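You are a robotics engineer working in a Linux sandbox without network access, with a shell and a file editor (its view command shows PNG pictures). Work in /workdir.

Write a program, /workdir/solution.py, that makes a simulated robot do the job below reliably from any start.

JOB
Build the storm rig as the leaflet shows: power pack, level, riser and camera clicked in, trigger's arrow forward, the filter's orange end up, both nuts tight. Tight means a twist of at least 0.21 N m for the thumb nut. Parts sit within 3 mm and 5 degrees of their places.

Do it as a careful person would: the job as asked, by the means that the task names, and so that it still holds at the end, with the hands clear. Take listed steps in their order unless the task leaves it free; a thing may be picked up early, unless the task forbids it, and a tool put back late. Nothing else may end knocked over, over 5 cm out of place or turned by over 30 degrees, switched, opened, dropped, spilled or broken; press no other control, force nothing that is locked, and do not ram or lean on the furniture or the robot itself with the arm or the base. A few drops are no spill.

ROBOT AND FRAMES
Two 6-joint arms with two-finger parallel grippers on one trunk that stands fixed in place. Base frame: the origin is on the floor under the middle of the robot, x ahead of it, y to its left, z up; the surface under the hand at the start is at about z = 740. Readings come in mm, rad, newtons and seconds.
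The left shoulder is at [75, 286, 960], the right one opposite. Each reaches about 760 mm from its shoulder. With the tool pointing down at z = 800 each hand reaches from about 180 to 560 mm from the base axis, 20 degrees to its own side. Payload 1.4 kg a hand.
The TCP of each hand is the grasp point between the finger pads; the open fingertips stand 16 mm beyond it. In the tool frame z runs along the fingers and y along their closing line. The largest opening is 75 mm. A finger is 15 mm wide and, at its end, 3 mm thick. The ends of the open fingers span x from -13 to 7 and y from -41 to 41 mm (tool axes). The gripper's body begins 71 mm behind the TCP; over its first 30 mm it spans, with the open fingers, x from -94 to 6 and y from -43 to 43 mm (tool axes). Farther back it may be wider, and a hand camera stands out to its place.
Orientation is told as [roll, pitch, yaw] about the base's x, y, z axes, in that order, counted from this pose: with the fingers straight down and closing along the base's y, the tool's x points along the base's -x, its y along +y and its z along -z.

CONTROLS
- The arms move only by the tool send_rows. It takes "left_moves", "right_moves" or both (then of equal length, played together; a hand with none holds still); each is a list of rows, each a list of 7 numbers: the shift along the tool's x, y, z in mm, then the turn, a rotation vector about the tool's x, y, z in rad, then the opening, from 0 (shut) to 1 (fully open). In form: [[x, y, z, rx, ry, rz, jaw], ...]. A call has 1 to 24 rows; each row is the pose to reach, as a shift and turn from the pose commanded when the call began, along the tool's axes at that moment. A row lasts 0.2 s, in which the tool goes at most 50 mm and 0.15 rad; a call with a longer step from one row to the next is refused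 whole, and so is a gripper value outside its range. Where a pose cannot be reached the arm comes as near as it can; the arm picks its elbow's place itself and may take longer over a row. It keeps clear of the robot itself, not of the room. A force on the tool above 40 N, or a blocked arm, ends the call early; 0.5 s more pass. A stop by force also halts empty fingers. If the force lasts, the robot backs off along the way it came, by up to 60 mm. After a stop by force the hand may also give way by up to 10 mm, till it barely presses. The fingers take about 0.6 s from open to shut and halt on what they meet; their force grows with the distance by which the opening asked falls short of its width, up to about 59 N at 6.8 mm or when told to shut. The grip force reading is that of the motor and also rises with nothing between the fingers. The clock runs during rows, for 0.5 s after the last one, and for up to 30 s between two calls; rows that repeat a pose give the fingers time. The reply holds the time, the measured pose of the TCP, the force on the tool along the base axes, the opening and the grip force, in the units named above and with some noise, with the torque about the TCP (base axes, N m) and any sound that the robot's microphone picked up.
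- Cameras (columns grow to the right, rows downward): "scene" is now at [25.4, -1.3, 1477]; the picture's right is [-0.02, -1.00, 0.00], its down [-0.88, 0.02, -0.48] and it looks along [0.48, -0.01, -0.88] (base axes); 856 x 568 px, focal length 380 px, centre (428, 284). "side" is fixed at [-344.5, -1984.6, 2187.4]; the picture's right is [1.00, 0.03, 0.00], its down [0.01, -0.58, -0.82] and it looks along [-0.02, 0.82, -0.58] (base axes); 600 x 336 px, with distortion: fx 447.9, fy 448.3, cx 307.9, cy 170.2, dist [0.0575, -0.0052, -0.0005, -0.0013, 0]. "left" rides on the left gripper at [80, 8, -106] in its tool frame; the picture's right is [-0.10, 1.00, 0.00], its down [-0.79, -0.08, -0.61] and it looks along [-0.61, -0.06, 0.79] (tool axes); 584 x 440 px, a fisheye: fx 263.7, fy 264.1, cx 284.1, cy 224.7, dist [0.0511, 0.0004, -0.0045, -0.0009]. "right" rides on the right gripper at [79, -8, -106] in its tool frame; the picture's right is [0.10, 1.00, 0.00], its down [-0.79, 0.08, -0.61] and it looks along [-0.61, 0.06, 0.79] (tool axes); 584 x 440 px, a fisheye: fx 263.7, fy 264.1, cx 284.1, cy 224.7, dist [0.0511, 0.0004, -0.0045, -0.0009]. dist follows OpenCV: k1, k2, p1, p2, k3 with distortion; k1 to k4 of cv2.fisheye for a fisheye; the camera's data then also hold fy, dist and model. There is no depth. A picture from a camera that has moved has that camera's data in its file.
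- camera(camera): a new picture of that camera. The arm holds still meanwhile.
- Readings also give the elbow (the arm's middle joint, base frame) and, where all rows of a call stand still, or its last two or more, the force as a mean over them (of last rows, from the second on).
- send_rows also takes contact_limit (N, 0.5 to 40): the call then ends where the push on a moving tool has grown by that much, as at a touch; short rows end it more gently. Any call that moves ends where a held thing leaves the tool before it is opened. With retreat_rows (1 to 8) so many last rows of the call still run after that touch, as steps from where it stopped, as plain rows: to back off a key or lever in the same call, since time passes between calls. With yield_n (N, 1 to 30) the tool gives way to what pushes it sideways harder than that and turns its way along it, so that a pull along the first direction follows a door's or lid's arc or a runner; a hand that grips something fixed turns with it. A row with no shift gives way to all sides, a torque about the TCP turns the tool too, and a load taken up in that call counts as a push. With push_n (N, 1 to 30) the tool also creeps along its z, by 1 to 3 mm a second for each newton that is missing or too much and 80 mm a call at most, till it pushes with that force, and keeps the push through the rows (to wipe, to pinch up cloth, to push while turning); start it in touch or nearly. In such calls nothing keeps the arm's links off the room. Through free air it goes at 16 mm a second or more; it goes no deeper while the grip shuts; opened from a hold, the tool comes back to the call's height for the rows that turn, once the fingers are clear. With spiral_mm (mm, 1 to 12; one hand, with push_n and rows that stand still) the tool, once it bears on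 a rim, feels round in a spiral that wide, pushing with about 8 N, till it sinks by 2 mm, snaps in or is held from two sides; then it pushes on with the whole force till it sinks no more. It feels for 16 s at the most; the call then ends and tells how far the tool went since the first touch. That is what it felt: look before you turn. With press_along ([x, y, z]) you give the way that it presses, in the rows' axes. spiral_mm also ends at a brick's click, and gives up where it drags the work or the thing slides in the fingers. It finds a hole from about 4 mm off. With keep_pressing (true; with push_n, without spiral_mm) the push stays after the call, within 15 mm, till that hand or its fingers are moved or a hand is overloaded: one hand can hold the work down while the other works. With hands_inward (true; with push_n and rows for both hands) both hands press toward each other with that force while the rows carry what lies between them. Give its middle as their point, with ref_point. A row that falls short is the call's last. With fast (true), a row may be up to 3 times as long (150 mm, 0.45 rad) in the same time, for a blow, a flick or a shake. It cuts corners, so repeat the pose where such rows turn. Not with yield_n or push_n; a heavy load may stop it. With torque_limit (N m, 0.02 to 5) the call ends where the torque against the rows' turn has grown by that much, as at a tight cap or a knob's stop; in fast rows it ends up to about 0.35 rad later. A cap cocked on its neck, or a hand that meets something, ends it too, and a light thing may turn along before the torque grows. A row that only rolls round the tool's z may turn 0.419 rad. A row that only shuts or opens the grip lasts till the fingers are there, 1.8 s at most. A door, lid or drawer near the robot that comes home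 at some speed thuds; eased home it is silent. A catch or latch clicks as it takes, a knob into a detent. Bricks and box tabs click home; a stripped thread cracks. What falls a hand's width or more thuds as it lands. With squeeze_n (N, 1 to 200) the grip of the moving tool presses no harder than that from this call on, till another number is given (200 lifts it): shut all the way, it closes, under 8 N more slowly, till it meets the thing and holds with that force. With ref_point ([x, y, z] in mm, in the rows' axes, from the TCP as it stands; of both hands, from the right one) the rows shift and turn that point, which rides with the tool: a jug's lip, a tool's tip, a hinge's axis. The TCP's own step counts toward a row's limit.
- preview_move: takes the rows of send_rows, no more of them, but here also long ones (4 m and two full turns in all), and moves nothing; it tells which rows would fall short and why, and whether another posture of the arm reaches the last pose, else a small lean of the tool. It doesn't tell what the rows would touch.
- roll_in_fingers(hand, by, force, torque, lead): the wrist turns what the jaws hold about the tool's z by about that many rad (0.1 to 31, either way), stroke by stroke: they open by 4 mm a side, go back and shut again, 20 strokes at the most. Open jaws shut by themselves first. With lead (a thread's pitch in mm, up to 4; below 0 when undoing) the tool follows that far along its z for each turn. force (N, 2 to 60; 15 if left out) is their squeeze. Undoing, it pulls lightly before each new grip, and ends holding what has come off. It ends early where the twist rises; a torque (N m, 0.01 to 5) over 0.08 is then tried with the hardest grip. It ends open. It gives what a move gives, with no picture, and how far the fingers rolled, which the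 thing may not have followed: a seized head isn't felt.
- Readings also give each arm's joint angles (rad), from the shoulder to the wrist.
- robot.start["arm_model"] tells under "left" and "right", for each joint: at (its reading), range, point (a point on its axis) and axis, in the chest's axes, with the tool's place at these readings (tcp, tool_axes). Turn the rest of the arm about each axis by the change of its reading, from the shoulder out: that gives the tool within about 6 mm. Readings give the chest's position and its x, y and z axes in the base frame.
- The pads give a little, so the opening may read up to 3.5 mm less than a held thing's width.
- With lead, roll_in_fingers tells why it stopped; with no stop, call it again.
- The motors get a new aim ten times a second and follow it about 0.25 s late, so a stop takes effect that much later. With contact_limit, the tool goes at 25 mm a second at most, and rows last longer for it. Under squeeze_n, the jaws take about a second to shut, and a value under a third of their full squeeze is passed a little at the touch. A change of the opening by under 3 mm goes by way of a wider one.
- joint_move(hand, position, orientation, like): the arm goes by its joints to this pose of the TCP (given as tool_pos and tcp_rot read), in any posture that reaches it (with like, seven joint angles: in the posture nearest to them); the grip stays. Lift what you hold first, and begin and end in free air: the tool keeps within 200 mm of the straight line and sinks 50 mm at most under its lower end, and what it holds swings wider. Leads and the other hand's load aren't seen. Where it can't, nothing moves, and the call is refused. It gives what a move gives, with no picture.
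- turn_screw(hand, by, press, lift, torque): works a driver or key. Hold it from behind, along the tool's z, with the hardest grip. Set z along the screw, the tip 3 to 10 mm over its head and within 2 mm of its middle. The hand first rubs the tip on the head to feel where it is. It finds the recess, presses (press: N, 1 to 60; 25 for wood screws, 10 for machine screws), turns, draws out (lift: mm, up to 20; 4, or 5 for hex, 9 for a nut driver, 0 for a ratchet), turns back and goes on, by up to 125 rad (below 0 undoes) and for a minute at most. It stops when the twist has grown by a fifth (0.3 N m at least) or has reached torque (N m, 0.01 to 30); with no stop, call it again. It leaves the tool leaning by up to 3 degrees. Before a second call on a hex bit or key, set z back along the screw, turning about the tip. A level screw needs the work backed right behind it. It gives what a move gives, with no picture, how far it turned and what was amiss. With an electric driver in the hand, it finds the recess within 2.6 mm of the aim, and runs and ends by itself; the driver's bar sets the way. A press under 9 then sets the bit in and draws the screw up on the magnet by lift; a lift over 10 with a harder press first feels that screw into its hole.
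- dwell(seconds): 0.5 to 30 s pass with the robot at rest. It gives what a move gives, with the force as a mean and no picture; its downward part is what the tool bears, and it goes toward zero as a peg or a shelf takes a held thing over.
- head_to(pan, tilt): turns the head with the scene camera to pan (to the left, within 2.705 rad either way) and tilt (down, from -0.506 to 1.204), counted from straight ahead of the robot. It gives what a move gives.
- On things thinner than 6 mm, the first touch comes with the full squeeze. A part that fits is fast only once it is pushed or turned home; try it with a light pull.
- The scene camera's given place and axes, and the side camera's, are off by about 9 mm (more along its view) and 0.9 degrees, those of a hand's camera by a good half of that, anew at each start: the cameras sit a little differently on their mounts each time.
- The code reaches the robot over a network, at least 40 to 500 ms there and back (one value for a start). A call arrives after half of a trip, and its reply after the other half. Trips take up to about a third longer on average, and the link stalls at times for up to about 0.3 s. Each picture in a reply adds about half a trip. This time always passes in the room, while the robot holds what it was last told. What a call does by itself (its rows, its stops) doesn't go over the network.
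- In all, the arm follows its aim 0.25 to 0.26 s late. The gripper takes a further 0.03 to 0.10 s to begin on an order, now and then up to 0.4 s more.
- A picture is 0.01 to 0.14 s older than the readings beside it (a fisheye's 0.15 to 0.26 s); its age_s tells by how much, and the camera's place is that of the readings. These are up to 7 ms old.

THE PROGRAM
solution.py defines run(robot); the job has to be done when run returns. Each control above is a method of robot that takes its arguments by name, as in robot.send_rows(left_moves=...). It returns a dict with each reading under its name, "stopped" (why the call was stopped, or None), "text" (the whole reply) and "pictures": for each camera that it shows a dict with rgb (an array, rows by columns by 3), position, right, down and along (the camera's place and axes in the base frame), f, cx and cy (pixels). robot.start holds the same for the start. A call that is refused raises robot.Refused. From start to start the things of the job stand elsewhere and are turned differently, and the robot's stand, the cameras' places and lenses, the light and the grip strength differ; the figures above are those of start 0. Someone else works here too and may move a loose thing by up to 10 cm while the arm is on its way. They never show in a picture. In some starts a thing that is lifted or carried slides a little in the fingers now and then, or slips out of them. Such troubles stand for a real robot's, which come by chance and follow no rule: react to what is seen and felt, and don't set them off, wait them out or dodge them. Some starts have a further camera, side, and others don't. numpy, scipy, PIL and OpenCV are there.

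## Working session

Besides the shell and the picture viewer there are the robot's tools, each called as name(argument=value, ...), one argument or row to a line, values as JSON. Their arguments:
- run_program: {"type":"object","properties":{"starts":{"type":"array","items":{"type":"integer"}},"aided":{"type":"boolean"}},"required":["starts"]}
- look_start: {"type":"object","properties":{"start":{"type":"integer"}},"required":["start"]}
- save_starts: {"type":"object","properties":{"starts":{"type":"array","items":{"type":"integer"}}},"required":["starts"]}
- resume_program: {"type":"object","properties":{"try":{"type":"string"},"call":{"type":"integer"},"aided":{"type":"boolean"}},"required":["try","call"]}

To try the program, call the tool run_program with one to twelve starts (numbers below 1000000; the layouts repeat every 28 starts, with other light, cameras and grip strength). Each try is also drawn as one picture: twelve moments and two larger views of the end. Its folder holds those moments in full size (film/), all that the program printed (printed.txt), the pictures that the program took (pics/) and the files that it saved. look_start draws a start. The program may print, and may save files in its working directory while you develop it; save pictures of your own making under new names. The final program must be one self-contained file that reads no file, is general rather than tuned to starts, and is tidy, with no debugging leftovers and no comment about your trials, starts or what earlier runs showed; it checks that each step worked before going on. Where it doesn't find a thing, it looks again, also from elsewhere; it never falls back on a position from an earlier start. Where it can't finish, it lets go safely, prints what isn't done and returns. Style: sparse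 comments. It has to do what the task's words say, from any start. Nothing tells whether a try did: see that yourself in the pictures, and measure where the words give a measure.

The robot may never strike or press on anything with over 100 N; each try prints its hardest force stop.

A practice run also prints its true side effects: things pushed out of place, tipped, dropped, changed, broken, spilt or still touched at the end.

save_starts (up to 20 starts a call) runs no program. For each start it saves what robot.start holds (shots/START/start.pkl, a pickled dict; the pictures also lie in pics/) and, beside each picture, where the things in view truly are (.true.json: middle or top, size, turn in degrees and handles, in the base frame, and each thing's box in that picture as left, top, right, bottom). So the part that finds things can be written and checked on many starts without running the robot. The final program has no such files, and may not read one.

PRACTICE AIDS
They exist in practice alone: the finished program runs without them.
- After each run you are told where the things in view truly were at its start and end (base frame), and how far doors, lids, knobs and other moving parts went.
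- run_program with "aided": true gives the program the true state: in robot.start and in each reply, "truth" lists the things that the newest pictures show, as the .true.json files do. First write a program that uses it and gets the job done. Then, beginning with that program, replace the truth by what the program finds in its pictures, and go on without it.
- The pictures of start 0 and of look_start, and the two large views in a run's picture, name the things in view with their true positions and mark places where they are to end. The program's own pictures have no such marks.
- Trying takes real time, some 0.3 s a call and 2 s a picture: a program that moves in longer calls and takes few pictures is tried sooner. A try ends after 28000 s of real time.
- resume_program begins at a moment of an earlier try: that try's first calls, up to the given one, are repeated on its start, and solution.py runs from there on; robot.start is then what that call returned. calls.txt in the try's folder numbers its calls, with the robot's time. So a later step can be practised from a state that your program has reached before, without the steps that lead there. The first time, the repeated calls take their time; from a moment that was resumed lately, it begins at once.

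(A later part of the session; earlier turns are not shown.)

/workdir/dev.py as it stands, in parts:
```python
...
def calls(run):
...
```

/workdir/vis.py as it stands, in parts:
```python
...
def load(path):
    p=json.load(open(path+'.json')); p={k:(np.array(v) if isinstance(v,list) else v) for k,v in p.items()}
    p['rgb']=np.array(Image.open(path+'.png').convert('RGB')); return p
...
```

```bash
cd /workdir && cat src/j_skills.py src/k_job.py; cat rec.py mk.py mkres.py show.py tmp/x_main.py
```

```text
# ---------------------------------------------------------------- handling parts

GRIP_SPREAD = [1.0, 0.3, 1.0, 0.01, 0.015, 0.01]
SEAT_SPREAD = [0.4, 0.4, 0.4, 0.006, 0.006, 0.012]


def backed(T, distance):
    return T @ pose((0, 0, -distance))


class Skills(Hands):
    def watch(self, arm, thing, *others):
        """Looks at a thing that has to be there."""
        if not self.look(arm, thing, *others)[1][thing]:
            raise Setback(f'the {thing.kind.name} does not show where it was expected')

    def watch_held(self, arm, *others):
        """Looks at the part in the hand, which may have slid, and at what it is to meet."""
        self.belief.loosen(arm.grasp.slot, [0.3, 0.05, 0.3, 0.002, 0.005, 0.002])
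        view, seen = self.look(arm, *others, arm.held)
        if not seen[arm.held]:
            self.belief.loosen(arm.grasp.slot, [5, 0.3, 5, 0.01, 0.15, 0.02])
            if not self.track(view, arm.held):
                raise Setback(f'the {arm.held.kind.name} does not show in the hand')
        return seen

    def holds(self, arm):
        return arm.grip.width - min(4.5, arm.grip.width + 1) < arm.opening < arm.grip.width + 2.5

    def tool_for(self, arm, T):
        """The tool's pose that brings the held part to T."""
        return T @ inv(arm.held.T) @ arm.T

    def best_twin(self, costs, arm, grip, kind, T, layout):
        costs = costs(arm, grip, kind, T, layout)
        if not np.isfinite(costs.min()):
            raise Setback(f'there is no room for the hand at the {kind.name}')
        return kind.twins[costs.argmin()]

    def held_twin(self, costs, arm, T):
        grip = arm.grip._replace(T=inv(arm.held.T) @ arm.T)
        return self.best_twin(costs, arm, grip, arm.held.kind, T, self.layout())

    def close_in(self, arm, thing, hold):
        """Brings the open fingers round a thing. `hold` is the tool's pose in the thing's frame."""
        self.go(arm, backed(thing.T @ hold, BACK_OFF))
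        before = thing.T
        self.watch(arm, thing)
        if thing.kind.round:
            thing.local = thing.local @ spin(2, yaw_of(before) - yaw_of(thing.T))
        if max(gap(before, thing.T) / np.array([15, 0.2])) > 1:
            raise Setback(f'the {thing.kind.name} stands otherwise than expected')
        self.reach(arm, backed(thing.T @ hold, BACK_OFF - 5), 8)
        self.reach(arm, backed(thing.T @ hold, 24), 3, 10)
        self.look(arm, thing)
        self.reach(arm, thing.T @ hold, 1.2, 6, contact_limit=14)

    def let_go(self, arm, play=4.0):
        self.set_jaw(arm, open_for(arm.grip, play))
        arm.held = None
        arm.bear(0)
        self.straight(arm, backed(arm.T, BACK_OFF), 14)

    def pick(self, part, way):
        arm, grip, kind = way.arm, way.grip, part.kind
        hold = self.best_twin(pick_costs, arm, grip, kind, part.T, without(self.layout(part), part)) @ grip.T
        arm.jaw, arm.grip = open_for(grip), grip
        self.close_in(arm, part, hold)
        offset = untwist(inv(arm.T) @ part.T @ hold) * (1, 0, 1, 0, 1, 0)
        self.set_jaw(arm, 0)
        if not self.holds(arm):
            self.let_go(arm, 9)
            raise Setback(f'the fingers did not get hold of the {kind.name}')
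        arm.held, arm.home = part, (part.parent, part.local)
        arm.grasp.reset(arm, twist(offset), GRIP_SPREAD)
        part.reset(arm.grasp, inv(hold), np.zeros(6))
        arm.bear(kind.mass)
        self.reach(arm, raised(arm.T, kind.lift + HOVER), 4, 8)
        if not self.holds(arm):
            raise Setback(f'the {kind.name} did not come up with the hand')

    def set_down(self, arm):
        """Lowers the held part on to the table below it."""
        part = arm.held
        spot = standing(*part.T[:2, 3], yaw_of(part.T))
        self.reach(arm, self.tool_for(arm, raised(spot, 5)), 2, 8)
        self.straight(arm, self.tool_for(arm, raised(spot, -5)), 3, contact_limit=5)
        part.reset(None, standing(*part.T[:2, 3], yaw_of(part.T)), on_table(3, 0.04))
        self.let_go(arm, 8)
        self.look(arm, part)

    def put_down(self, arm, spot):
        self.go(arm, self.tool_for(arm, raised(spot @ self.held_twin(pick_costs, arm, spot), 20)))
        self.watch_held(arm)
        self.set_down(arm)

    def shift_plate(self, way, goal):
        """Carries the plate just clear of the table."""
        steps = int(max(gap(self.plate.T, goal) / np.array([50, 0.4]))) + 2
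        path = raised(slide(self.plate.T, goal, steps), PLATE.lift + HOVER)
        self.pick(self.plate, way)
        for T in path[1:]:
            self.reach(way.arm, self.tool_for(way.arm, T), 5, 12)
        self.set_down(way.arm)

    def press(self, arm, direction, force, rows=6, **options):
        along = direction @ arm.T[:3, :3]
        return self.play(arm, [np.eye(4)] * rows, push_n=force, press_along=along.tolist(), **options)

    def insert(self, arm, base, at):
        """Brings the held part into its seat, which lies at `at` in the frame of `base`."""
        part, kind = arm.held, arm.held.kind
        twin = self.held_twin(seat_costs, arm, base.T @ at)
        depth, out = norm(kind.entry), unit(kind.entry)

        def tool(distance, up=0.0):
            return self.tool_for(arm, base.T @ at @ pose(distance * out + up * EZ) @ twin)

        def miss():
            return (inv(base.T @ at) @ part.T)[:3, 3]
        self.go(arm, tool(depth + HOVER, 10))
        self.watch_held(arm, base)
        self.reach(arm, tool(depth + 6), 1.0, 8)
        self.watch_held(arm, base)
        self.reach(arm, tool(depth + 2.5), 0.6, 4)
        self.watch_held(arm, base)
        self.note('aimed', miss())
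        self.reach(arm, tool(depth + 2), 0.6, 4)
        self.straight(arm, tool(kind.drop - 2), 3, contact_limit=6)
        self.note('lowered', miss())
        if miss() @ out > depth - 2:
            self.press(arm, -base.T[:3, :3] @ out, 10, spiral_mm=3)
            self.note('spiral', miss())
        if not kind.drop:
            self.press(arm, -base.T[:3, :3] @ out, kind.push, 8)
            self.note('pressed', miss())
        self.watch_held(arm, base)
        self.note('seen', miss())
        if miss() @ out > kind.drop + 2:
            self.straight(arm, tool(depth + HOVER), 8)
            raise Setback(f'the {kind.name} did not go home')
        part.reset(base, at @ twin, SEAT_SPREAD)
        self.let_go(arm)


# ---------------------------------------------------------------- the job

class Builder(Skills):
    def __init__(self, robot):
        super().__init__(robot)
        self.fitted = {}

    def visit(self, arm, point, distances=(200, 300)):
        """Looks at a point on the table with a hand's camera. Gives the view, or None if the arm cannot get there."""
        q = self.viewpoints(arm, point, distances)
        if not len(q):
            return None
        self.park(self.other(arm))
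        self.travel(arm, q[np.argmin(norm(q - arm.q)[:6])])
        return self.look(arm)[0]

    def tour(self):
        """Gauges both arms against the plate and has a close look at every thing."""
        for arm in self.arms:
            for jaw in (FULL_OPENING, 30):
                arm.jaw = jaw
                self.visit(arm, self.middle(self.plate), (260, 340))
            for thing in self.loose():
                if not thing.examined and thing.kind is not LEAFLET and (thing.T[1, 3] < -40) == (arm.side > 0):
                    arm.jaw = self.rng.uniform(15, FULL_OPENING)
                    self.visit(arm, self.middle(thing))

    def search(self):
        """Looks with the head, and with the hands for what that does not show: first where it cannot see."""
        view = self.survey()
        points = grid(np.arange(max(self.table[0, 0], 170) + 20, 720, 40), np.arange(*self.table[:, 1], 40), [TABLE + 10])
        need = np.ones(len(points))
        for _ in range(14):
            if view:
                uv, free = view.pixel(points), np.float32(self.unexplained(view))
                need *= np.where(view.shows(uv) & (view.sample(uv, free) > 0.5), 0.15, 1)
            need *= flat_distances(self.layout(), points) > 0
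            if all(t.known for t in self.things):
                return
            near = norm(points[:, None] - points) < 110
            best = (near @ need).argmax()
            need[near[best]] *= 0.5
            arms = sorted(self.arms, key=lambda arm: arm.side * points[best, 1])
            view = self.visit(arms[0], points[best], (240, 380)) or self.visit(arms[1], points[best], (240, 380))
            if view:
                self.find_missing(view, [0.6])

    def shift_aside(self, part, kept_free):
        layout = without(self.layout(part), part)
        first = ways(pick_costs, self.arms, part.kind, part.T, layout)
        easy = {(arm, k): 0 for arm in self.arms for k, g in enumerate(usable_grips(part.kind)) if g.cost < 0.6}
        way, spot = stopover(part.kind, first, easy, layout, kept_free, self.table, self.rng)
        if way is None:
            raise Setback(f'the {part.kind.name} cannot be shifted')
        self.pick(part, way)
        self.put_down(way.arm, spot)

    def place_plate(self):
        plate = self.plate
        goal, blockers = plate_plan(self.arms, plate, self.layout(), self.table)
        self.note('plate', plate.T[:2, 3], np.degrees(yaw_of(plate.T)), goal[:2, 3], np.degrees(yaw_of(goal)), [t.kind.name for t in blockers])
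        for part in blockers:
            self.shift_aside(part, {Ghost(PLATE.shape, i): (T, 10) for i, T in enumerate(slide(plate.T, goal, 6))})
        if max(gap(plate.T, goal) * np.array([1, 100])) > 5:
            way = drag_way(self.arms, slide(plate.T, goal, 9), without(self.layout(), plate))
            if way is None:
                raise Setback('the plate cannot be slid into reach')
            self.shift_plate(way, goal)

    def seat_of(self, step):
        _, under, at = STEPS[step]
        return self.plate if under is None else self.fitted[under], pose(at)

    def choose(self, step):
        """The part to take for a step, how, and where to set it down if it has to be gripped anew."""
        kind, (base, at), options = STEPS[step][0], self.seat_of(step), []
        for part in self.present():
            if part.kind is kind and part not in self.fitted.values():
                layout = without(self.layout(part), part)
                first = ways(pick_costs, self.arms, kind, part.T, layout)
                second = ways(seat_costs, self.arms, kind, base.T @ at, without(self.layout(base), part), True)
                way = best_way(kind, first, second)
                if way:
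                    options.append((way.cost, part, way, None))
                if part.parent is None and (way is None or way.cost > 4):
                    way, spot = stopover(kind, first, second, layout, {}, self.table, self.rng)
                    if way:
                        options.append((way.cost + 2, part, way, spot))
        if not options:
            raise Setback(f'no way to bring a {kind.name} to its place')
        return min(options, key=lambda option: option[0])[1:]

    def fit_part(self, step):
        while True:
            arm = next((arm for arm in self.arms if arm.held), None)
            if arm is None:
                part, way, spot = self.choose(step)
                self.note('step', step, part.kind.name, way.arm.name, np.degrees(lean_of(way.grip.T @ TOOL_DOWN)).round(), round(way.cost, 1), spot is not None)
                arm = way.arm
                self.pick(part, way)
                if spot is not None:
                    self.put_down(arm, spot)
                    continue
            part = arm.held
            self.insert(arm, *self.seat_of(step))
            self.fitted[step] = part
            self.look(arm, part)
            return

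    def recover(self):
        for arm in self.arms:
            if arm.held and not self.holds(arm):
                part, arm.held = arm.held, None
                part.reset(None, standing(*part.T[:2, 3], 0), on_table(40, 1))
                part.known = False
                arm.jaw = FULL_OPENING
                arm.bear(0)
            if arm.held is self.plate:
                self.set_down(arm)
            if not arm.held:
                self.park(arm)
        if not any(arm.held for arm in self.arms):
            self.search()

    def persist(self, action, *arguments, tries=4):
        for attempt in range(tries):
            try:
                if attempt:
                    self.recover()
                return action(*arguments)
            except Setback as setback:
                last = setback
                print(f'Setback: {setback}.')
        raise last


import sys, pickle, time, traceback, base64, zlib, io
np.set_printoptions(precision=1,suppress=True,linewidth=200)
class Rec:
    def __init__(s,robot): s.r=robot; s.start=robot.start; s.Refused=robot.Refused; s.log=[('start',{},s.strip(robot.start),0)]; s.t0=time.process_time(); s.last=robot.start; s.n=0
    def strip(s,r): return {**r,'pictures':{k:{a:b for a,b in p.items() if a!='rgb'} for k,p in r.get('pictures',{}).items()}}
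    def __getattr__(s,name):
        def f(**kw):
            try: r=getattr(s.r,name)(**kw)
            except s.Refused as e: s.log.append((name,kw,{'refused':str(e)},time.process_time()-s.t0)); raise
            s.n+=1; s.log.append((name,kw,s.strip(r),time.process_time()-s.t0)); s.last={**s.last,**r}; return r
        return f
    def note(s,*a): s.log.append(('note',{},a,time.process_time()-s.t0))
def run(robot):
    R=Rec(robot); globals()['print']=lambda *a:R.note('PRINT',*a)
    try: main(R)
    except Exception: R.note('CRASH',traceback.format_exc()[-900:] if not isinstance(sys.exc_info()[1],Setback) else sys.exc_info()[1].args)
    finally:
        del globals()['print']; pickle.dump(R.log,open('calls.pkl','wb'))
        print('cpu %.0f calls %d'%(time.process_time()-R.t0,R.n),[l[2] for l in R.log if l[0]=='note'][-1:])
KINDS={k.name:k for k in (PLATE,LEVEL,PACK,WEIGHT,RISER,CAMERA,TRIGGER,HOLDER,DARK_FILTER,TALL_FILTER,POST,ROOF,NUT)}
ALLK={**KINDS,**{k.name:k for k in (FILTER_STAND,POST_STAND,LEAFLET)}}
class _P(pickle.Pickler):
    def persistent_id(s,o):
        if isinstance(o,Kind): return 'K'+o.name
        if isinstance(o,Shape): return 'S'+[n for n,k in ALLK.items() if k.shape is o][0]
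        if type(o).__name__ in('Rec','Still','Mock'): return 'R'
        if isinstance(o,type) and o.__name__ in ('Builder','Belief','Arm','Frame','Thing','Kinematics','Grip','Way'): return 'C'+o.__name__
def freeze(E):
    f=io.BytesIO(); _P(f).dump(E); return zlib.compress(f.getvalue())
def thaw(b,R=None):
    u=pickle.Unpickler.__new__(_U); u.__init__(io.BytesIO(zlib.decompress(b))); u.R=R; return u.load()
class _U(pickle.Unpickler):
    def persistent_load(s,p): return s.R if p=='R' else ALLK[p[1:]] if p[0]=='K' else ALLK[p[1:]].shape if p[0]=='S' else globals()[p[1:]]
def _short(t): return t.kind.name.split()[-1][:4] if isinstance(t,Thing) else 'F'
if not hasattr(Eyes,'note'):
    Eyes.note=lambda s,*a: s.robot.note(*a) if hasattr(s.robot,'note') else None
    _fit0,_track0,_look0,_find0,_pic0=Eyes.fit,Eyes.track,Eyes.look,Eyes.find,Eyes.picture
    TR=[]
    def _fit(s,m,M,S,turns=None):
        f=_fit0(s,m,M,S,turns); sh=untwist(inv(M)@f.M); s.lastfit=f'{f.merit:.2f}/{sh@np.linalg.solve(S,sh):.0f}'; return f
    def _track(s,v,t,learn=True):
        s.lastfit=''; x=_track0(s,v,t,learn)
        if s.lastfit: TR.append({True:'',False:'!',None:'?'}[x]+_short(t)+s.lastfit)
        return x
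    def _find(s,v,t,*a,**k):
        T=t.T; was=t.known; x=_find0(s,v,t,*a,**k)
        if x and was: TR.append(f'FOUND {_short(t)} {norm(T[:3,3]-t.T[:3,3]):.0f}mm {np.degrees(gap(T,t.T)[1]):.0f}deg')
        elif not was: TR.append(('+' if x else '-')+_short(t))
        return x
    def _pic(s,arm=None):
        if isinstance(s.robot,Rec): s.note('state',freeze(s))
        return _pic0(s,arm)
    def _wrap(f,tag):
        def g(s,*a):
            TR.clear(); x=f(s,*a); s.note(tag,' '.join(TR)); return x
        return g
    Eyes.fit,Eyes.track,Eyes.find,Eyes.picture=_fit,_track,_find,_pic
    Eyes.look,Eyes.survey=_wrap(Eyes.look,'look'),_wrap(Eyes.survey,'survey')
def from_truth(E,truth,sd=6):
    T={}
    for t in truth: T.setdefault(t['name'],[]).append(t)
    for th in E.things:
        k=th.kind
        if k in IN_STANDS:
            ms=[t for kk,_ in IN_STANDS[k] for t in T.get(kk.name,[])]
            if ms: th.reset(None,standing(*np.mean([m['centre'][:2] for m in ms],0),-PI/2),on_table(sd,.05)); th.known=True
        elif th.parent is None and T.get(k.name):
            t=T[k.name].pop(); th.reset(None,standing(*t['centre'][:2],np.radians(t['yaw']))@pose(-k.shape.middle*(1,1,0)),on_table(sd,.05)); th.known=True
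"""python mk.py [devfile] -> solution.py = src + recorder + devfile"""
import sys,glob
s=''.join(open(f).read() for f in sorted(glob.glob('src/*.py'))).rstrip()+'\n'
if len(sys.argv)>1:
    s+=open('rec.py').read()+open(sys.argv[1]).read()
open('solution.py','w').write(s)
"""python mkres.py RUN CALL devfile : state saved right after CALL (a mark or a picture follows) is embedded as STATE"""
import sys,glob,pickle,base64
run,call=sys.argv[1],int(sys.argv[2]); n=-1; best=None
L=pickle.load(open(glob.glob(f'runs/{run}')[-1]+'/calls.pkl','rb'))
n=L[0][2].get('offset',0)-1
for name,kw,r,t in L:
    if name!='note' and 'refused' not in r: n+=1
    if name=='note' and r[0] in('state','mark') and n==call and best is None: best=r[-1]
assert best
s=''.join(open(f).read() for f in sorted(glob.glob('src/*.py'))).rstrip()+'\n'+open('rec.py').read()
s+=f"STATE={base64.b64encode(best)!r}\ndef resumed(R):\n    R.n={call}; R.log[0][2]['offset']={call}; E=thaw(base64.b64decode(STATE),R); return E\n"
open('solution.py','w').write(s+open(sys.argv[3]).read())
"""python show.py RUNGLOB [level] [from call] [to call]: 0 notes, 1 + looks, 2 + contact calls, 3 all"""
import sys,glob,pickle,numpy as np,re
np.set_printoptions(precision=1,suppress=True,linewidth=200)
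lv=int(sys.argv[2]) if len(sys.argv)>2 else 0; a=int(sys.argv[3]) if len(sys.argv)>3 else 0; b=int(sys.argv[4]) if len(sys.argv)>4 else 1e9
def fm(x): return f'{x:.1f}' if isinstance(x,float) else re.sub(r' +',' ',str(x)).replace('[ ','[')
for d in sorted(glob.glob('/workdir/runs/'+sys.argv[1])):
    print('==',d.split('/')[-1]); L=pickle.load(open(d+'/calls.pkl','rb')); n=L[0][2].get('offset',0)-1
    for name,kw,r,t in L:
        if name!='note' and 'refused' not in r: n+=1
        if not a<=n<=b: continue
        if name=='note':
            if r[0] in('state','mark') or r[0] in('look','survey') and lv<1: continue
            print(n,*map(fm,r))
        elif 'refused' in r: print(n,'REFUSED',r['refused'][:200])
        elif name not in('camera','start'):
            opt={k:v for k,v in kw.items() if not k.endswith('_moves') and k!='press_along'}; h='left' if 'left_moves' in kw or kw.get('hand')=='left' else 'right'
            extra=[l for l in r['text'].split('\n') if not re.match(r'(left|right)[_ ]|clock|chest|head pan',l)]
            if lv>=3 or lv>=2 and opt or r['stopped'] and lv>=1:
                print(n,h[0],len(kw.get(h+'_moves',[])),opt or '',fm(np.array(r[h+'_tool_pos'])),'F',fm(np.array(r[h+'_wrist_force']).round()),'w',r[h+'_grip_width'],' '.join(extra)[:260])
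def main(R):
    E=Builder(R); E.swing_clear(); E.survey(); E.persist(E.tour); E.persist(E.search); E.persist(E.place_plate)
    for step in range(6):
        E.note('mark',step,R.n,freeze(E)); E.persist(E.fit_part,step,tries=2)
    E.note('mark',step+1,R.n,freeze(E))
```

```bash
cd /workdir && ls runs | tail -20; python - <<'E'
import pickle,glob
for d in sorted(glob.glob('runs/01[4-7]*')):
    try: L=pickle.load(open(d+'/calls.pkl','rb'))
    except Exception as e: print(d,e); continue
    keys=set()
    for name,kw,r,t in L:
        if name!='note' and isinstance(r,dict):
            keys|=set(r)
            tx=r.get('text','')
            if any(w in tx.lower() for w in('click','sound','heard','thud','micro')): print(d,name,{k:v for k,v in kw.items() if 'moves' not in k},[l for l in tx.split('\n') if any(w in l.lower() for w in('click','sound','heard','thud','micro'))])
    print(d,len(L))
print(keys)
E
python show.py '017*' 3 | head -60
```

```text
013_start31
014_start30
014_start31
014_start32
014_start34
014_start35
014_start36
014_start45
014_start47
014_start50
014_start52
014_start54
014_start55
015_start1
015_start4
015_start5
016_start1
016_start4
016_start5
017_start5
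runs/014_start30 30
runs/014_start31 27
runs/014_start32 28
runs/014_start34 27
runs/014_start35 27
runs/014_start36 27
runs/014_start45 28
runs/014_start47 27
runs/014_start50 27
runs/014_start52 28
runs/014_start54 27
runs/014_start55 27
runs/015_start1 85
runs/015_start4 117
runs/015_start5 196
runs/016_start1 138
runs/016_start4 209
runs/016_start5 231
runs/017_start5 17
{'right_elbow', 'head pan, tilt', 'truth', 'right_wrist_force', 'right_gripper_force', 'clock', 'right_tool_pos', 'chest position', 'left_wrist_force', 'left_ft_torque', "right joints allow a turn about the tool's z of", 'right_joint angles', 'text', 'right_mean force', 'taken', 'offset', 'left_tool_pos', 'left_elbow', 'right_grip_width', 'stopped in row 4 (right hand)', 'right_ft_torque', 'right_tcp_rot', 'left_mean force', 'left_tcp_rot', 'stopped', 'arm_model', 'stops so far', 'left_grip_width', 'pictures', 'left_joint angles', 'chest axes', 'left_gripper_force'}
== 017_start5
75 r 10 {'push_n': 30} [344.9 -296.9 768.4] F [1. 1. 29.] w 23.5 
76 truth [([346.0, -295.0, 760.0], [750.0, 770.0])]
77 r 6  [347.3 -296.8 770.7] F [1. 1. 19.] w 23.5 stops so far: 1, the hardest at 42 N stopped in row 4 (right hand): the force on the tool passed its limit at 42 N (the readings are from after the stop); the commanded pose is now the measured one
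78 r 7  [344.9 -296.7 768.9] F [2. 1. 28.] w 23.5 stops so far: 1, the hardest at 42 N
79 truth [([346.0, -295.0, 760.0], [750.0, 769.0])]
80 r 3  [347.2 -296.6 770.5] F [4. 0. 19.] w 23.5 stops so far: 1, the hardest at 42 N
81 r 3  [347.4 -296.7 771.7] F [2. 1. 8.] w 23.5 stops so far: 1, the hardest at 42 N
82 r 3  [347. -296.5 773.9] F [3. 0. -2.] w 23.5 stops so far: 1, the hardest at 42 N
83 r 3  [341.5 -297.1 780.4] F [2. 1. -1.] w 23.5 stops so far: 1, the hardest at 42 N
84 r 3  [340.3 -296.4 785.8] F [2. -0. -0.] w 23.5 stops so far: 1, the hardest at 42 N
85 r 3  [339.4 -296.6 790. ] F [1. 0. -1.] w 23.5 stops so far: 1, the hardest at 42 N
86 r 3  [338.3 -296.3 794.7] F [-0. -0. -1.] w 23.5 stops so far: 1, the hardest at 42 N
87 truth [([336.0, -295.0, 782.0], [772.0, 792.0])]
```

```bash
cd /workdir && cat dev.py; cat runs/017*/printed.txt | head -30; ls runs/017*; cat shots/0/pics/000_scene.true.json | head -c 5000
```

```text
import os
os.environ['OMP_NUM_THREADS']=os.environ['OPENBLAS_NUM_THREADS']='1'
import sys,glob,pickle,json,time
from PIL import Image
for _f in sorted(glob.glob('/workdir/src/*.py')): exec(compile(open(_f).read(),_f,'exec'))
cv2.setNumThreads(1)
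np.set_printoptions(precision=2,suppress=True,linewidth=200)
def logs(pat):
    out=[]
    for f in sorted(glob.glob(f'/workdir/runs/{pat}/log.pkl')):
        for tag,c,r in pickle.load(open(f,'rb')): out.append((f.split('/')[-2],tag,c,r))
    return out
def sheet(ims,cols,name='/workdir/tmp/m.png'):
    ims=list(ims); h=max(i.shape[0] for i in ims); w=max(i.shape[1] for i in ims)
    ims=[np.pad(i,((0,h-i.shape[0]),(0,w-i.shape[1]),(0,0))) for i in ims]
    while len(ims)%cols: ims.append(np.zeros_like(ims[0]))
    Image.fromarray(np.vstack([np.hstack(ims[i:i+cols]) for i in range(0,len(ims),cols)])).save(name)
PAL=[(255,0,255),(0,255,255),(0,255,0),(255,0,0)]
def zoom(view,c,span,n=500,draw=(),gamma=.7,label=None):
    """virtual camera on point c (camera frame); draw = list of uv arrays"""
    a=unit(c); D=np.linalg.norm(c); u=unit(-EX+a[0]*a) if view.fisheye is not None else unit(EX-a[0]*a); v=np.cross(a,u); s=(np.arange(n)-n/2)*span/n
    uv=view.project(c+s[None,:,None]*u+s[:,None,None]*v).astype(np.float32)
    im=cv2.remap(view.raw,uv,None,cv2.INTER_CUBIC); im=(255*np.clip(im/255,0,1)**gamma).astype(np.uint8)
    for k,pts in enumerate(draw):
        if not len(pts): continue
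        d=view.rays(pts); d=d*(D/(d@a))[:,None]; xy=np.c_[d@u,d@v]*n/span+n/2
        for x,y in xy:
            if 0<=x<n and 0<=y<n: cv2.circle(im,(int(x*16),int(y*16)),14,PAL[k%4],-1,cv2.LINE_AA,4)
    if label is not None: cv2.putText(im,str(label),(3,16),0,.55,(255,0,0),2)
    return im
def overlay(E,view,k=1.,label=None,crop=None):
    im=cv2.resize(np.clip(view.rgb*170,0,255).astype(np.uint8),None,fx=k,fy=k,interpolation=cv2.INTER_CUBIC)
    for t in E.present():
        m=Match(view,[(t.shape,np.eye(4))],E.scene(view,[t])); M=inv(view.camera.T)@t.T
        e=m.edges(M,m.nearby(M),int(np.clip(m.size(M)*2.5*k,15,250)))
        for x,y in (e.uv+.5)*k-.5: cv2.circle(im,(int(x*16),int(y*16)),9,PAL[0],-1,cv2.LINE_AA,4)
    if crop: im=np.ascontiguousarray(im[int(crop[1]*k):int(crop[3]*k),int(crop[0]*k):int(crop[2]*k)])
    if label is not None: cv2.putText(im,str(label),(3,16),0,.55,(255,0,0),2)
    return im
def truth_of(s):
    T={}
    for f in sorted(glob.glob(f'/workdir/shots/{s%28}/pics/*.true.json')):
        for t in json.load(open(f))['things']: T[(t['name'],tuple(t['centre']))]=t
    return list(T.values())
def errors(E,truth):
    out={}
    for i,t in enumerate(E.things):
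        ts=[u for u in truth if u['name']==t.kind.name]
        if t not in E.present(): out[t]=None; continue
        if not ts: continue
        c=apply(t.T,t.shape.middle); u=min(ts,key=lambda u:norm(np.array(u['centre'])-c))
        out[t]=np.r_[c-u['centre'],0 if t.kind.round else np.degrees(wrap(yaw_of(t.T)-np.radians(u['yaw']),t.kind.period))]
    return out
def short(t): return t.kind.name.split()[-1][:4]
class Still:
    def __init__(s,start): s.start=start
def calls(run):
    d=glob.glob(f'/workdir/runs/{run}')[-1]; L=pickle.load(open(d+'/calls.pkl','rb')); n=L[0][2].get('offset',0)
    F={c:sorted(glob.glob(f'{d}/pics/*_{c}.png'),key=lambda f:int(f.split('/')[-1].split('_')[0])) for c in ('left','right','scene','side')}
    for name,kw,r,t in L:
        if name=='note': continue
        r['no']=n
        for c,p in r.get('pictures',{}).items(): p['file']=F[c].pop(0) if F.get(c) else None
        n+=1
    return L
def pic(p): return {**p,'rgb':np.array(Image.open(p['file']).convert('RGB'))}
exec(open('/workdir/rec.py').read()); np.set_printoptions(precision=2)
def start_of(L): return {**L[0][2],'pictures':{k:pic(p) for k,p in L[0][2]['pictures'].items()}}
def shots_of(E,L):
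    for name,kw,r,t in L[1:]:
        if name=='note' or 'refused' in r: continue
        if 'left_tool_pos' in r: E.take(r)
        for c,p in r['pictures'].items():
            yield {a.name:a for a in E.arms}.get(c),pic(p),r
RUNS14=[f'014_start{s}' for s in (30,31,32,34,35,36,45,47,50,52,54,55)]
def moment(run,n):
    """state just before picture call n, the view, and the arm"""
    L=calls(run); k=-1; state=None
    for name,kw,r,t in L:
        if name=='note':
            if r[0]=='state': state=r[1]
        elif 'refused' not in r and r['no']==n:
            E=thaw(state,Still(None)); c=kw['camera']; arm={a.name:a for a in E.arms}.get(c); p=pic(r['pictures'][c])
            E.picture=lambda a=None:E.view(p,arm); return E,arm,r
def closeup(E,v,t,span=None,n=400,label=None,things=None):
    M=inv(v.camera.T)@t.T; d=[]
    for u in things or [t]:
        m=Match(v,[(u.shape,np.eye(4))],E.scene(v,[u])); N=inv(v.camera.T)@u.T; d.append(m.edges(N,m.nearby(N),300).uv)
    return zoom(v,apply(M,t.shape.middle),span or 2.6*t.shape.reach,n,d,label=label)
def kind(E,k): return [t for t in E.things if t.kind is k]
cpu 0 calls 87 [('truth', [([336.0, -295.0, 782.0], [772.0, 792.0])])]
calls.pkl
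calls.txt
film
film.png
pics
printed.txt
solution.py
{"time_s": 0.0, "things": [{"name": "ground plate", "centre": [381.0, -42.0, 760.0], "size": [250.0, 170.0, 41.0], "yaw": -95.0, "tilt": 0, "foot_top_z": [740.0, 781.0], "box": [381, 273, 504, 352]}, {"name": "lightning trigger", "centre": [240.0, -184.0, 755.0], "size": [34.0, 45.0, 30.0], "yaw": 68.0, "tilt": 0, "foot_top_z": [740.0, 770.0], "box": [509, 358, 532, 386]}, {"name": "filter holder", "centre": [346.0, -419.0, 781.0], "size": [84.0, 23.0, 83.0], "yaw": -78.0, "tilt": 0, "foot_top_z": [740.0, 823.0], "box": [602, 296, 664, 331]}, {"name": "square dark filter", "centre": [414.0, -430.0, 782.0], "size": [75.0, 2.0, 75.0], "yaw": -90.0, "tilt": 2, "foot_top_z": [745.0, 820.0], "box": [606, 274, 654, 291]}, {"name": "tall graduated filter", "centre": [455.0, -430.0, 795.0], "size": [75.0, 2.0, 100.0], "yaw": -90.0, "tilt": 2, "foot_top_z": [745.0, 845.0], "box": [601, 251, 655, 273]}, {"name": "round weight", "centre": [693.0, 200.0, 748.0], "size": [50.0, 50.0, 16.0], "yaw": -71.0, "tilt": 0, "foot_top_z": [740.0, 756.0]}, {"name": "round weight", "centre": [562.0, -13.0, 748.0], "size": [50.0, 50.0, 16.0], "yaw": 179.0, "tilt": 0, "foot_top_z": [740.0, 756.0], "box": [418, 230, 439, 251]}, {"name": "roof post", "centre": [505.0, 370.0, 847.0], "size": [16.0, 16.0, 204.0], "yaw": -90.0, "tilt": 0, "foot_top_z": [745.0, 949.0], "box": [251, 253, 263, 263]}, {"name": "roof post", "centre": [505.0, 300.0, 847.0], "size": [16.0, 16.0, 204.0], "yaw": -90.0, "tilt": 0, "foot_top_z": [745.0, 949.0], "box": [275, 240, 294, 262]}, {"name": "rain roof", "centre": [352.0, 261.0, 752.0], "size": [230.0, 160.0, 24.0], "yaw": -88.0, "tilt": 0, "foot_top_z": [740.0, 764.0], "box": [239, 292, 356, 367]}, {"name": "camera riser",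 "centre": [569.0, -380.0, 766.0], "size": [52.0, 66.0, 52.0], "yaw": 99.0, "tilt": 0, "foot_top_z": [740.0, 792.0], "box": [583, 211, 606, 243]}, {"name": "power pack", "centre": [575.0, -196.0, 760.0], "size": [71.0, 39.0, 40.0], "yaw": -81.0, "tilt": 0, "foot_top_z": [740.0, 780.0], "box": [488, 221, 524, 245]}, {"name": "bubble level", "centre": [235.0, -101.0, 750.0], "size": [25.0, 25.0, 19.0], "yaw": -37.0, "tilt": 0, "foot_top_z": [740.0, 759.0], "box": [471, 369, 484, 383]}, {"name": "silver camera", "centre": [446.0, -267.0, 788.0], "size": [124.0, 104.0, 97.0], "yaw": 100.0, "tilt": 0, "foot_top_z": [740.0, 837.0], "box": [520, 247, 588, 305]}, {"name": "thumb nut", "centre": [501.0, 212.0, 747.0], "size": [30.0, 30.0, 14.0], "yaw": 5.0, "tilt": 0, "foot_top_z": [740.0, 754.0]}, {"name": "thumb nut", "centre": [238.0, 5.0, 747.0], "size": [30.0, 30.0, 14.0], "yaw": -110.0, "tilt": 0, "foot_top_z": [740.0, 754.0], "box": [415, 368, 431, 385]}]}
```

View /workdir/runs/016_start5/film.png

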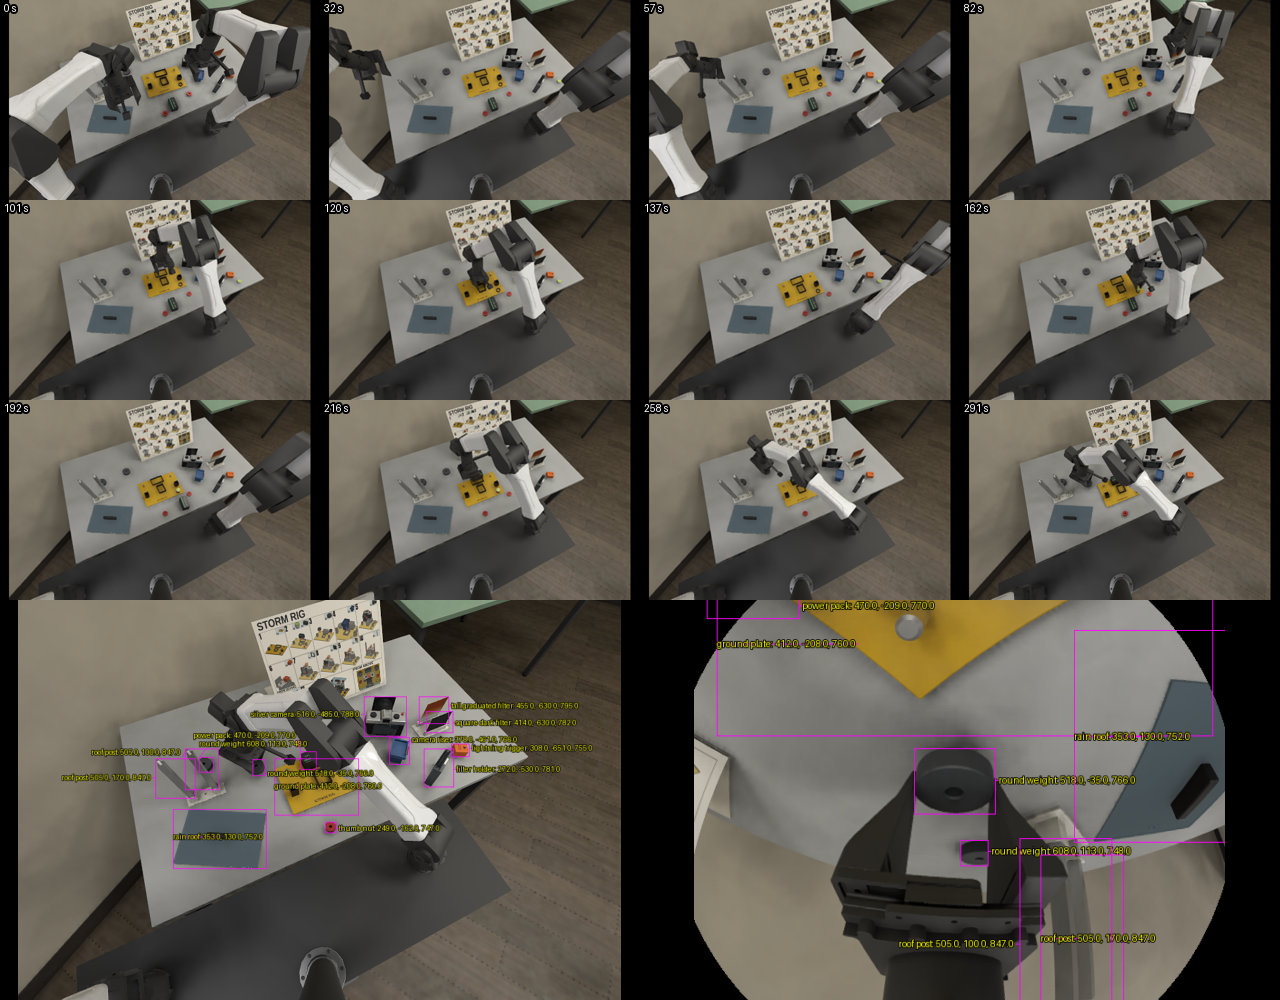

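```bash
cd /workdir && python show.py '016_start5' 2 60 200 | cut -c1-250; ls runs/004_start0/pics; cat tmp/f.py
```

```text
== 016_start5
63 look plat0.89/0 roof0.90/1 came0.74/2 pack0.74/6 rise0.74/1 stan0.68/2 nut0.86/2 nut0.82/1 filt0.85/0 leve0.54/2
67 look plat0.89/6 roof0.89/2 came0.71/3 pack0.70/4 rise0.75/1 stan0.73/1 nut0.86/4 nut0.86/1 leve0.49/1
72 look plat0.87/1 roof0.90/0 pack0.68/5 came0.69/1 rise0.75/0 stan0.74/1 nut0.87/2 nut0.85/0 leve0.47/0
72 aimed [0. -0. 9.3]
73 r 6 {'contact_limit': 6} [348.1 -296.5 772.6] F [-2. 0. 2.] w 23.5 stopped in row 6 (right hand): the force on the tool changed by as much as was asked; the commanded pose now lies on the row's line, as far along as the tool got
73 lowered [0.1 0.8 -0.3]
74 r 8 {'push_n': 20} [347.8 -296.8 770.5] F [2. 0. 20.] w 23.5 
74 pressed [0.5 0.3 -2.2]
75 look plat0.89/3 roof0.91/0 pack0.68/7 came0.69/1 rise0.76/0 stan0.71/1 nut0.83/1 nut0.90/0 leve0.49/1
75 seen [0.2 0.7 -1.3]
78 look plat0.85/1 roof0.89/0 came0.76/2 pack0.75/2 rise0.72/1 stan0.74/2 nut0.87/0 nut0.81/0 filt0.88/0 filt0.84/0 leve0.78/2
78 step 1 power pack right 0.0 0.3 False
80 look plat0.93/1 roof0.87/3 !pack0.00/0 came0.72/0 hold0.90/1 rise0.78/0 nut0.95/1 nut0.84/0 FOUND pack 66mm 3deg
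80 PRINT Setback: the power pack stands otherwise than expected.
82 survey plat0.92/1 roof0.99/2 leaf0.88/11 rise0.78/2 nut0.93/3 nut0.79/1 trig0.89/1 stan0.77/1 came0.87/2 stan0.89/2 pack0.71/2 weig0.95/3 weig0.95/1 hold0.89/2
82 step 1 power pack right 0.0 0.3 False
84 look plat0.86/0 roof0.80/0 pack0.87/1 hold0.89/3 rise0.84/1 nut0.95/0 nut0.93/0
86 look plat0.82/1 roof0.76/1 pack0.83/2 came0.74/1 hold0.90/2 rise0.78/1 nut0.95/1 nut0.90/0
87 r 7 {'contact_limit': 14} [256.8 -288.9 776. ] F [1. -1. 2.] w 56.4 
88 r 3 {'contact_limit': 14} [256.1 -288.9 774.4] F [0. -0. 1.] w 56.4 
89 r 3 {'contact_limit': 14} [256.2 -288.8 774.4] F [-1. 0. 1.] w 56.4 
90 r 3 {'contact_limit': 14} [258.7 -287.4 774.6] F [-0. -0. 0.] w 56.4 
94 look plat0.79/2 weig0.91/2 nut0.71/2 nut0.90/1 pack0.67/3
97 look plat0.75/1 weig0.94/1 nut0.91/1 pack0.49/1
102 look plat0.73/2 weig0.93/1 nut0.92/1 pack0.53/0
102 aimed [-0.9 -0.3 14.4]
105 r 8 {'contact_limit': 6} [471.2 -199.1 790.3] F [-0. 0. -2.] w 38.3 
105 lowered [-0.2 1. 1.4]
106 r 8 {'push_n': 20} [471. -200. 785.1] F [-3. -1. 20.] w 38.3 
106 pressed [0.9 0.7 -3.6]
107 look plat0.73/15 weig0.96/3 nut0.83/0 pack0.75/3
107 seen [-0.5 0.5 -0.4]
110 look plat0.77/4 weig0.95/1 nut0.66/2 nut0.93/0 pack0.79/4
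110 step 2 round weight right 30.0 2.9 False
112 look stan0.74/5 weig0.88/1 weig0.93/3 post0.86/1
115 look stan0.72/1 weig0.84/4 weig0.93/1 post0.88/0
116 r 7 {'contact_limit': 14} [620.5 -46. 768. ] F [-5. -2. 1.] w 68.3 
117 r 3 {'contact_limit': 14} [620.9 -46. 765.7] F [1. 1. 0.] w 68.3 
118 r 3 {'contact_limit': 14} [620.5 -45. 765.8] F [4. 2. 3.] w 68.3 
119 r 3 {'contact_limit': 14} [622.4 -45.6 768. ] F [-5. -2. 1.] w 68.3 
123 r 20  [465.4 -107. 824.3] F [0. -1. -1.] w 0.0 stopped in row 19 (right hand): the held thing left the tool; the commanded pose is now the measured one
123 PRINT Setback: the right arm was stopped on its way.
125 survey plat0.89/1 roof0.99/2 leaf0.89/12 rise0.77/1 nut0.93/3 nut0.79/1 trig0.91/1 stan0.77/1 came0.87/2 stan0.88/2 weig0.96/1 hold0.89/2 +weig
125 step 2 round weight right 20.0 2.3 False
128 look plat0.74/3 roof0.86/2 stan0.71/1 weig0.92/2 weig0.93/3
130 look plat0.77/3 roof0.93/3 weig0.89/3 weig0.94/3
131 r 7 {'contact_limit': 14} [516.3 -27. 763.3] F [-1. -0. 1.] w 68.0 
132 r 3 {'contact_limit': 14} [515.9 -25.9 763.3] F [3. 0. 1.] w 67.8 
135 PRINT Setback: there is no room for the hand at the round weight.
135 CRASH ('there is no room for the hand at the round weight',)
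000_left.json
000_left.png
000_right.json
000_right.png
000_scene.json
000_scene.png
000_side.json
000_side.png
004_right.json
004_right.png
007_right.json
007_right.png
009_right.json
009_right.png
011_right.json
011_right.png
013_right.json
013_right.png
016_right.json
016_right.png
018_right.json
018_right.png
020_right.json
020_right.png
022_right.json
022_right.png
025_right.json
025_right.png
027_right.json
027_right.png
029_right.json
029_right.png
031_right.json
031_right.png
034_right.json
034_right.png
036_right.json
036_right.png
import sys; sys.path.insert(0,'.')
from vis import *
import glob
tl=np.array([754.5,106.5,997]);tr=np.array([793.6,-306.3,997])
u=(tr-tl)/np.linalg.norm(tr-tl); back=np.array([-u[1],u[0],0]); up=0.5*back+np.array([0,0,.866]); a=tl-297*up
fs=sorted(glob.glob('runs/004_start0/pics/0*_right.png'))[1:]
k=0;rows=[]
for v in (225,140,60):
    row=[]
    for s in (380,295,210,125,45):
        p=load(fs[k][:-4]);k+=1
        row.append(rect(p,a+u*(s-55)+up*(v+45),u,-up,110,110,5))
    rows.append(row[::-1])
Image.fromarray(np.vstack([np.hstack(r[:3]) for r in rows])).save('tmp/m.png')
Image.fromarray(np.vstack([np.hstack(r[3:]) for r in rows])).save('tmp/m2.png')
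```

```bash
cd /workdir && python tmp/f.py && python -c "
from PIL import Image
for f in ('m','m2'): print(Image.open(f'tmp/{f}.png').size)"
```

```text
(1650, 1650)
(1100, 1650)
```

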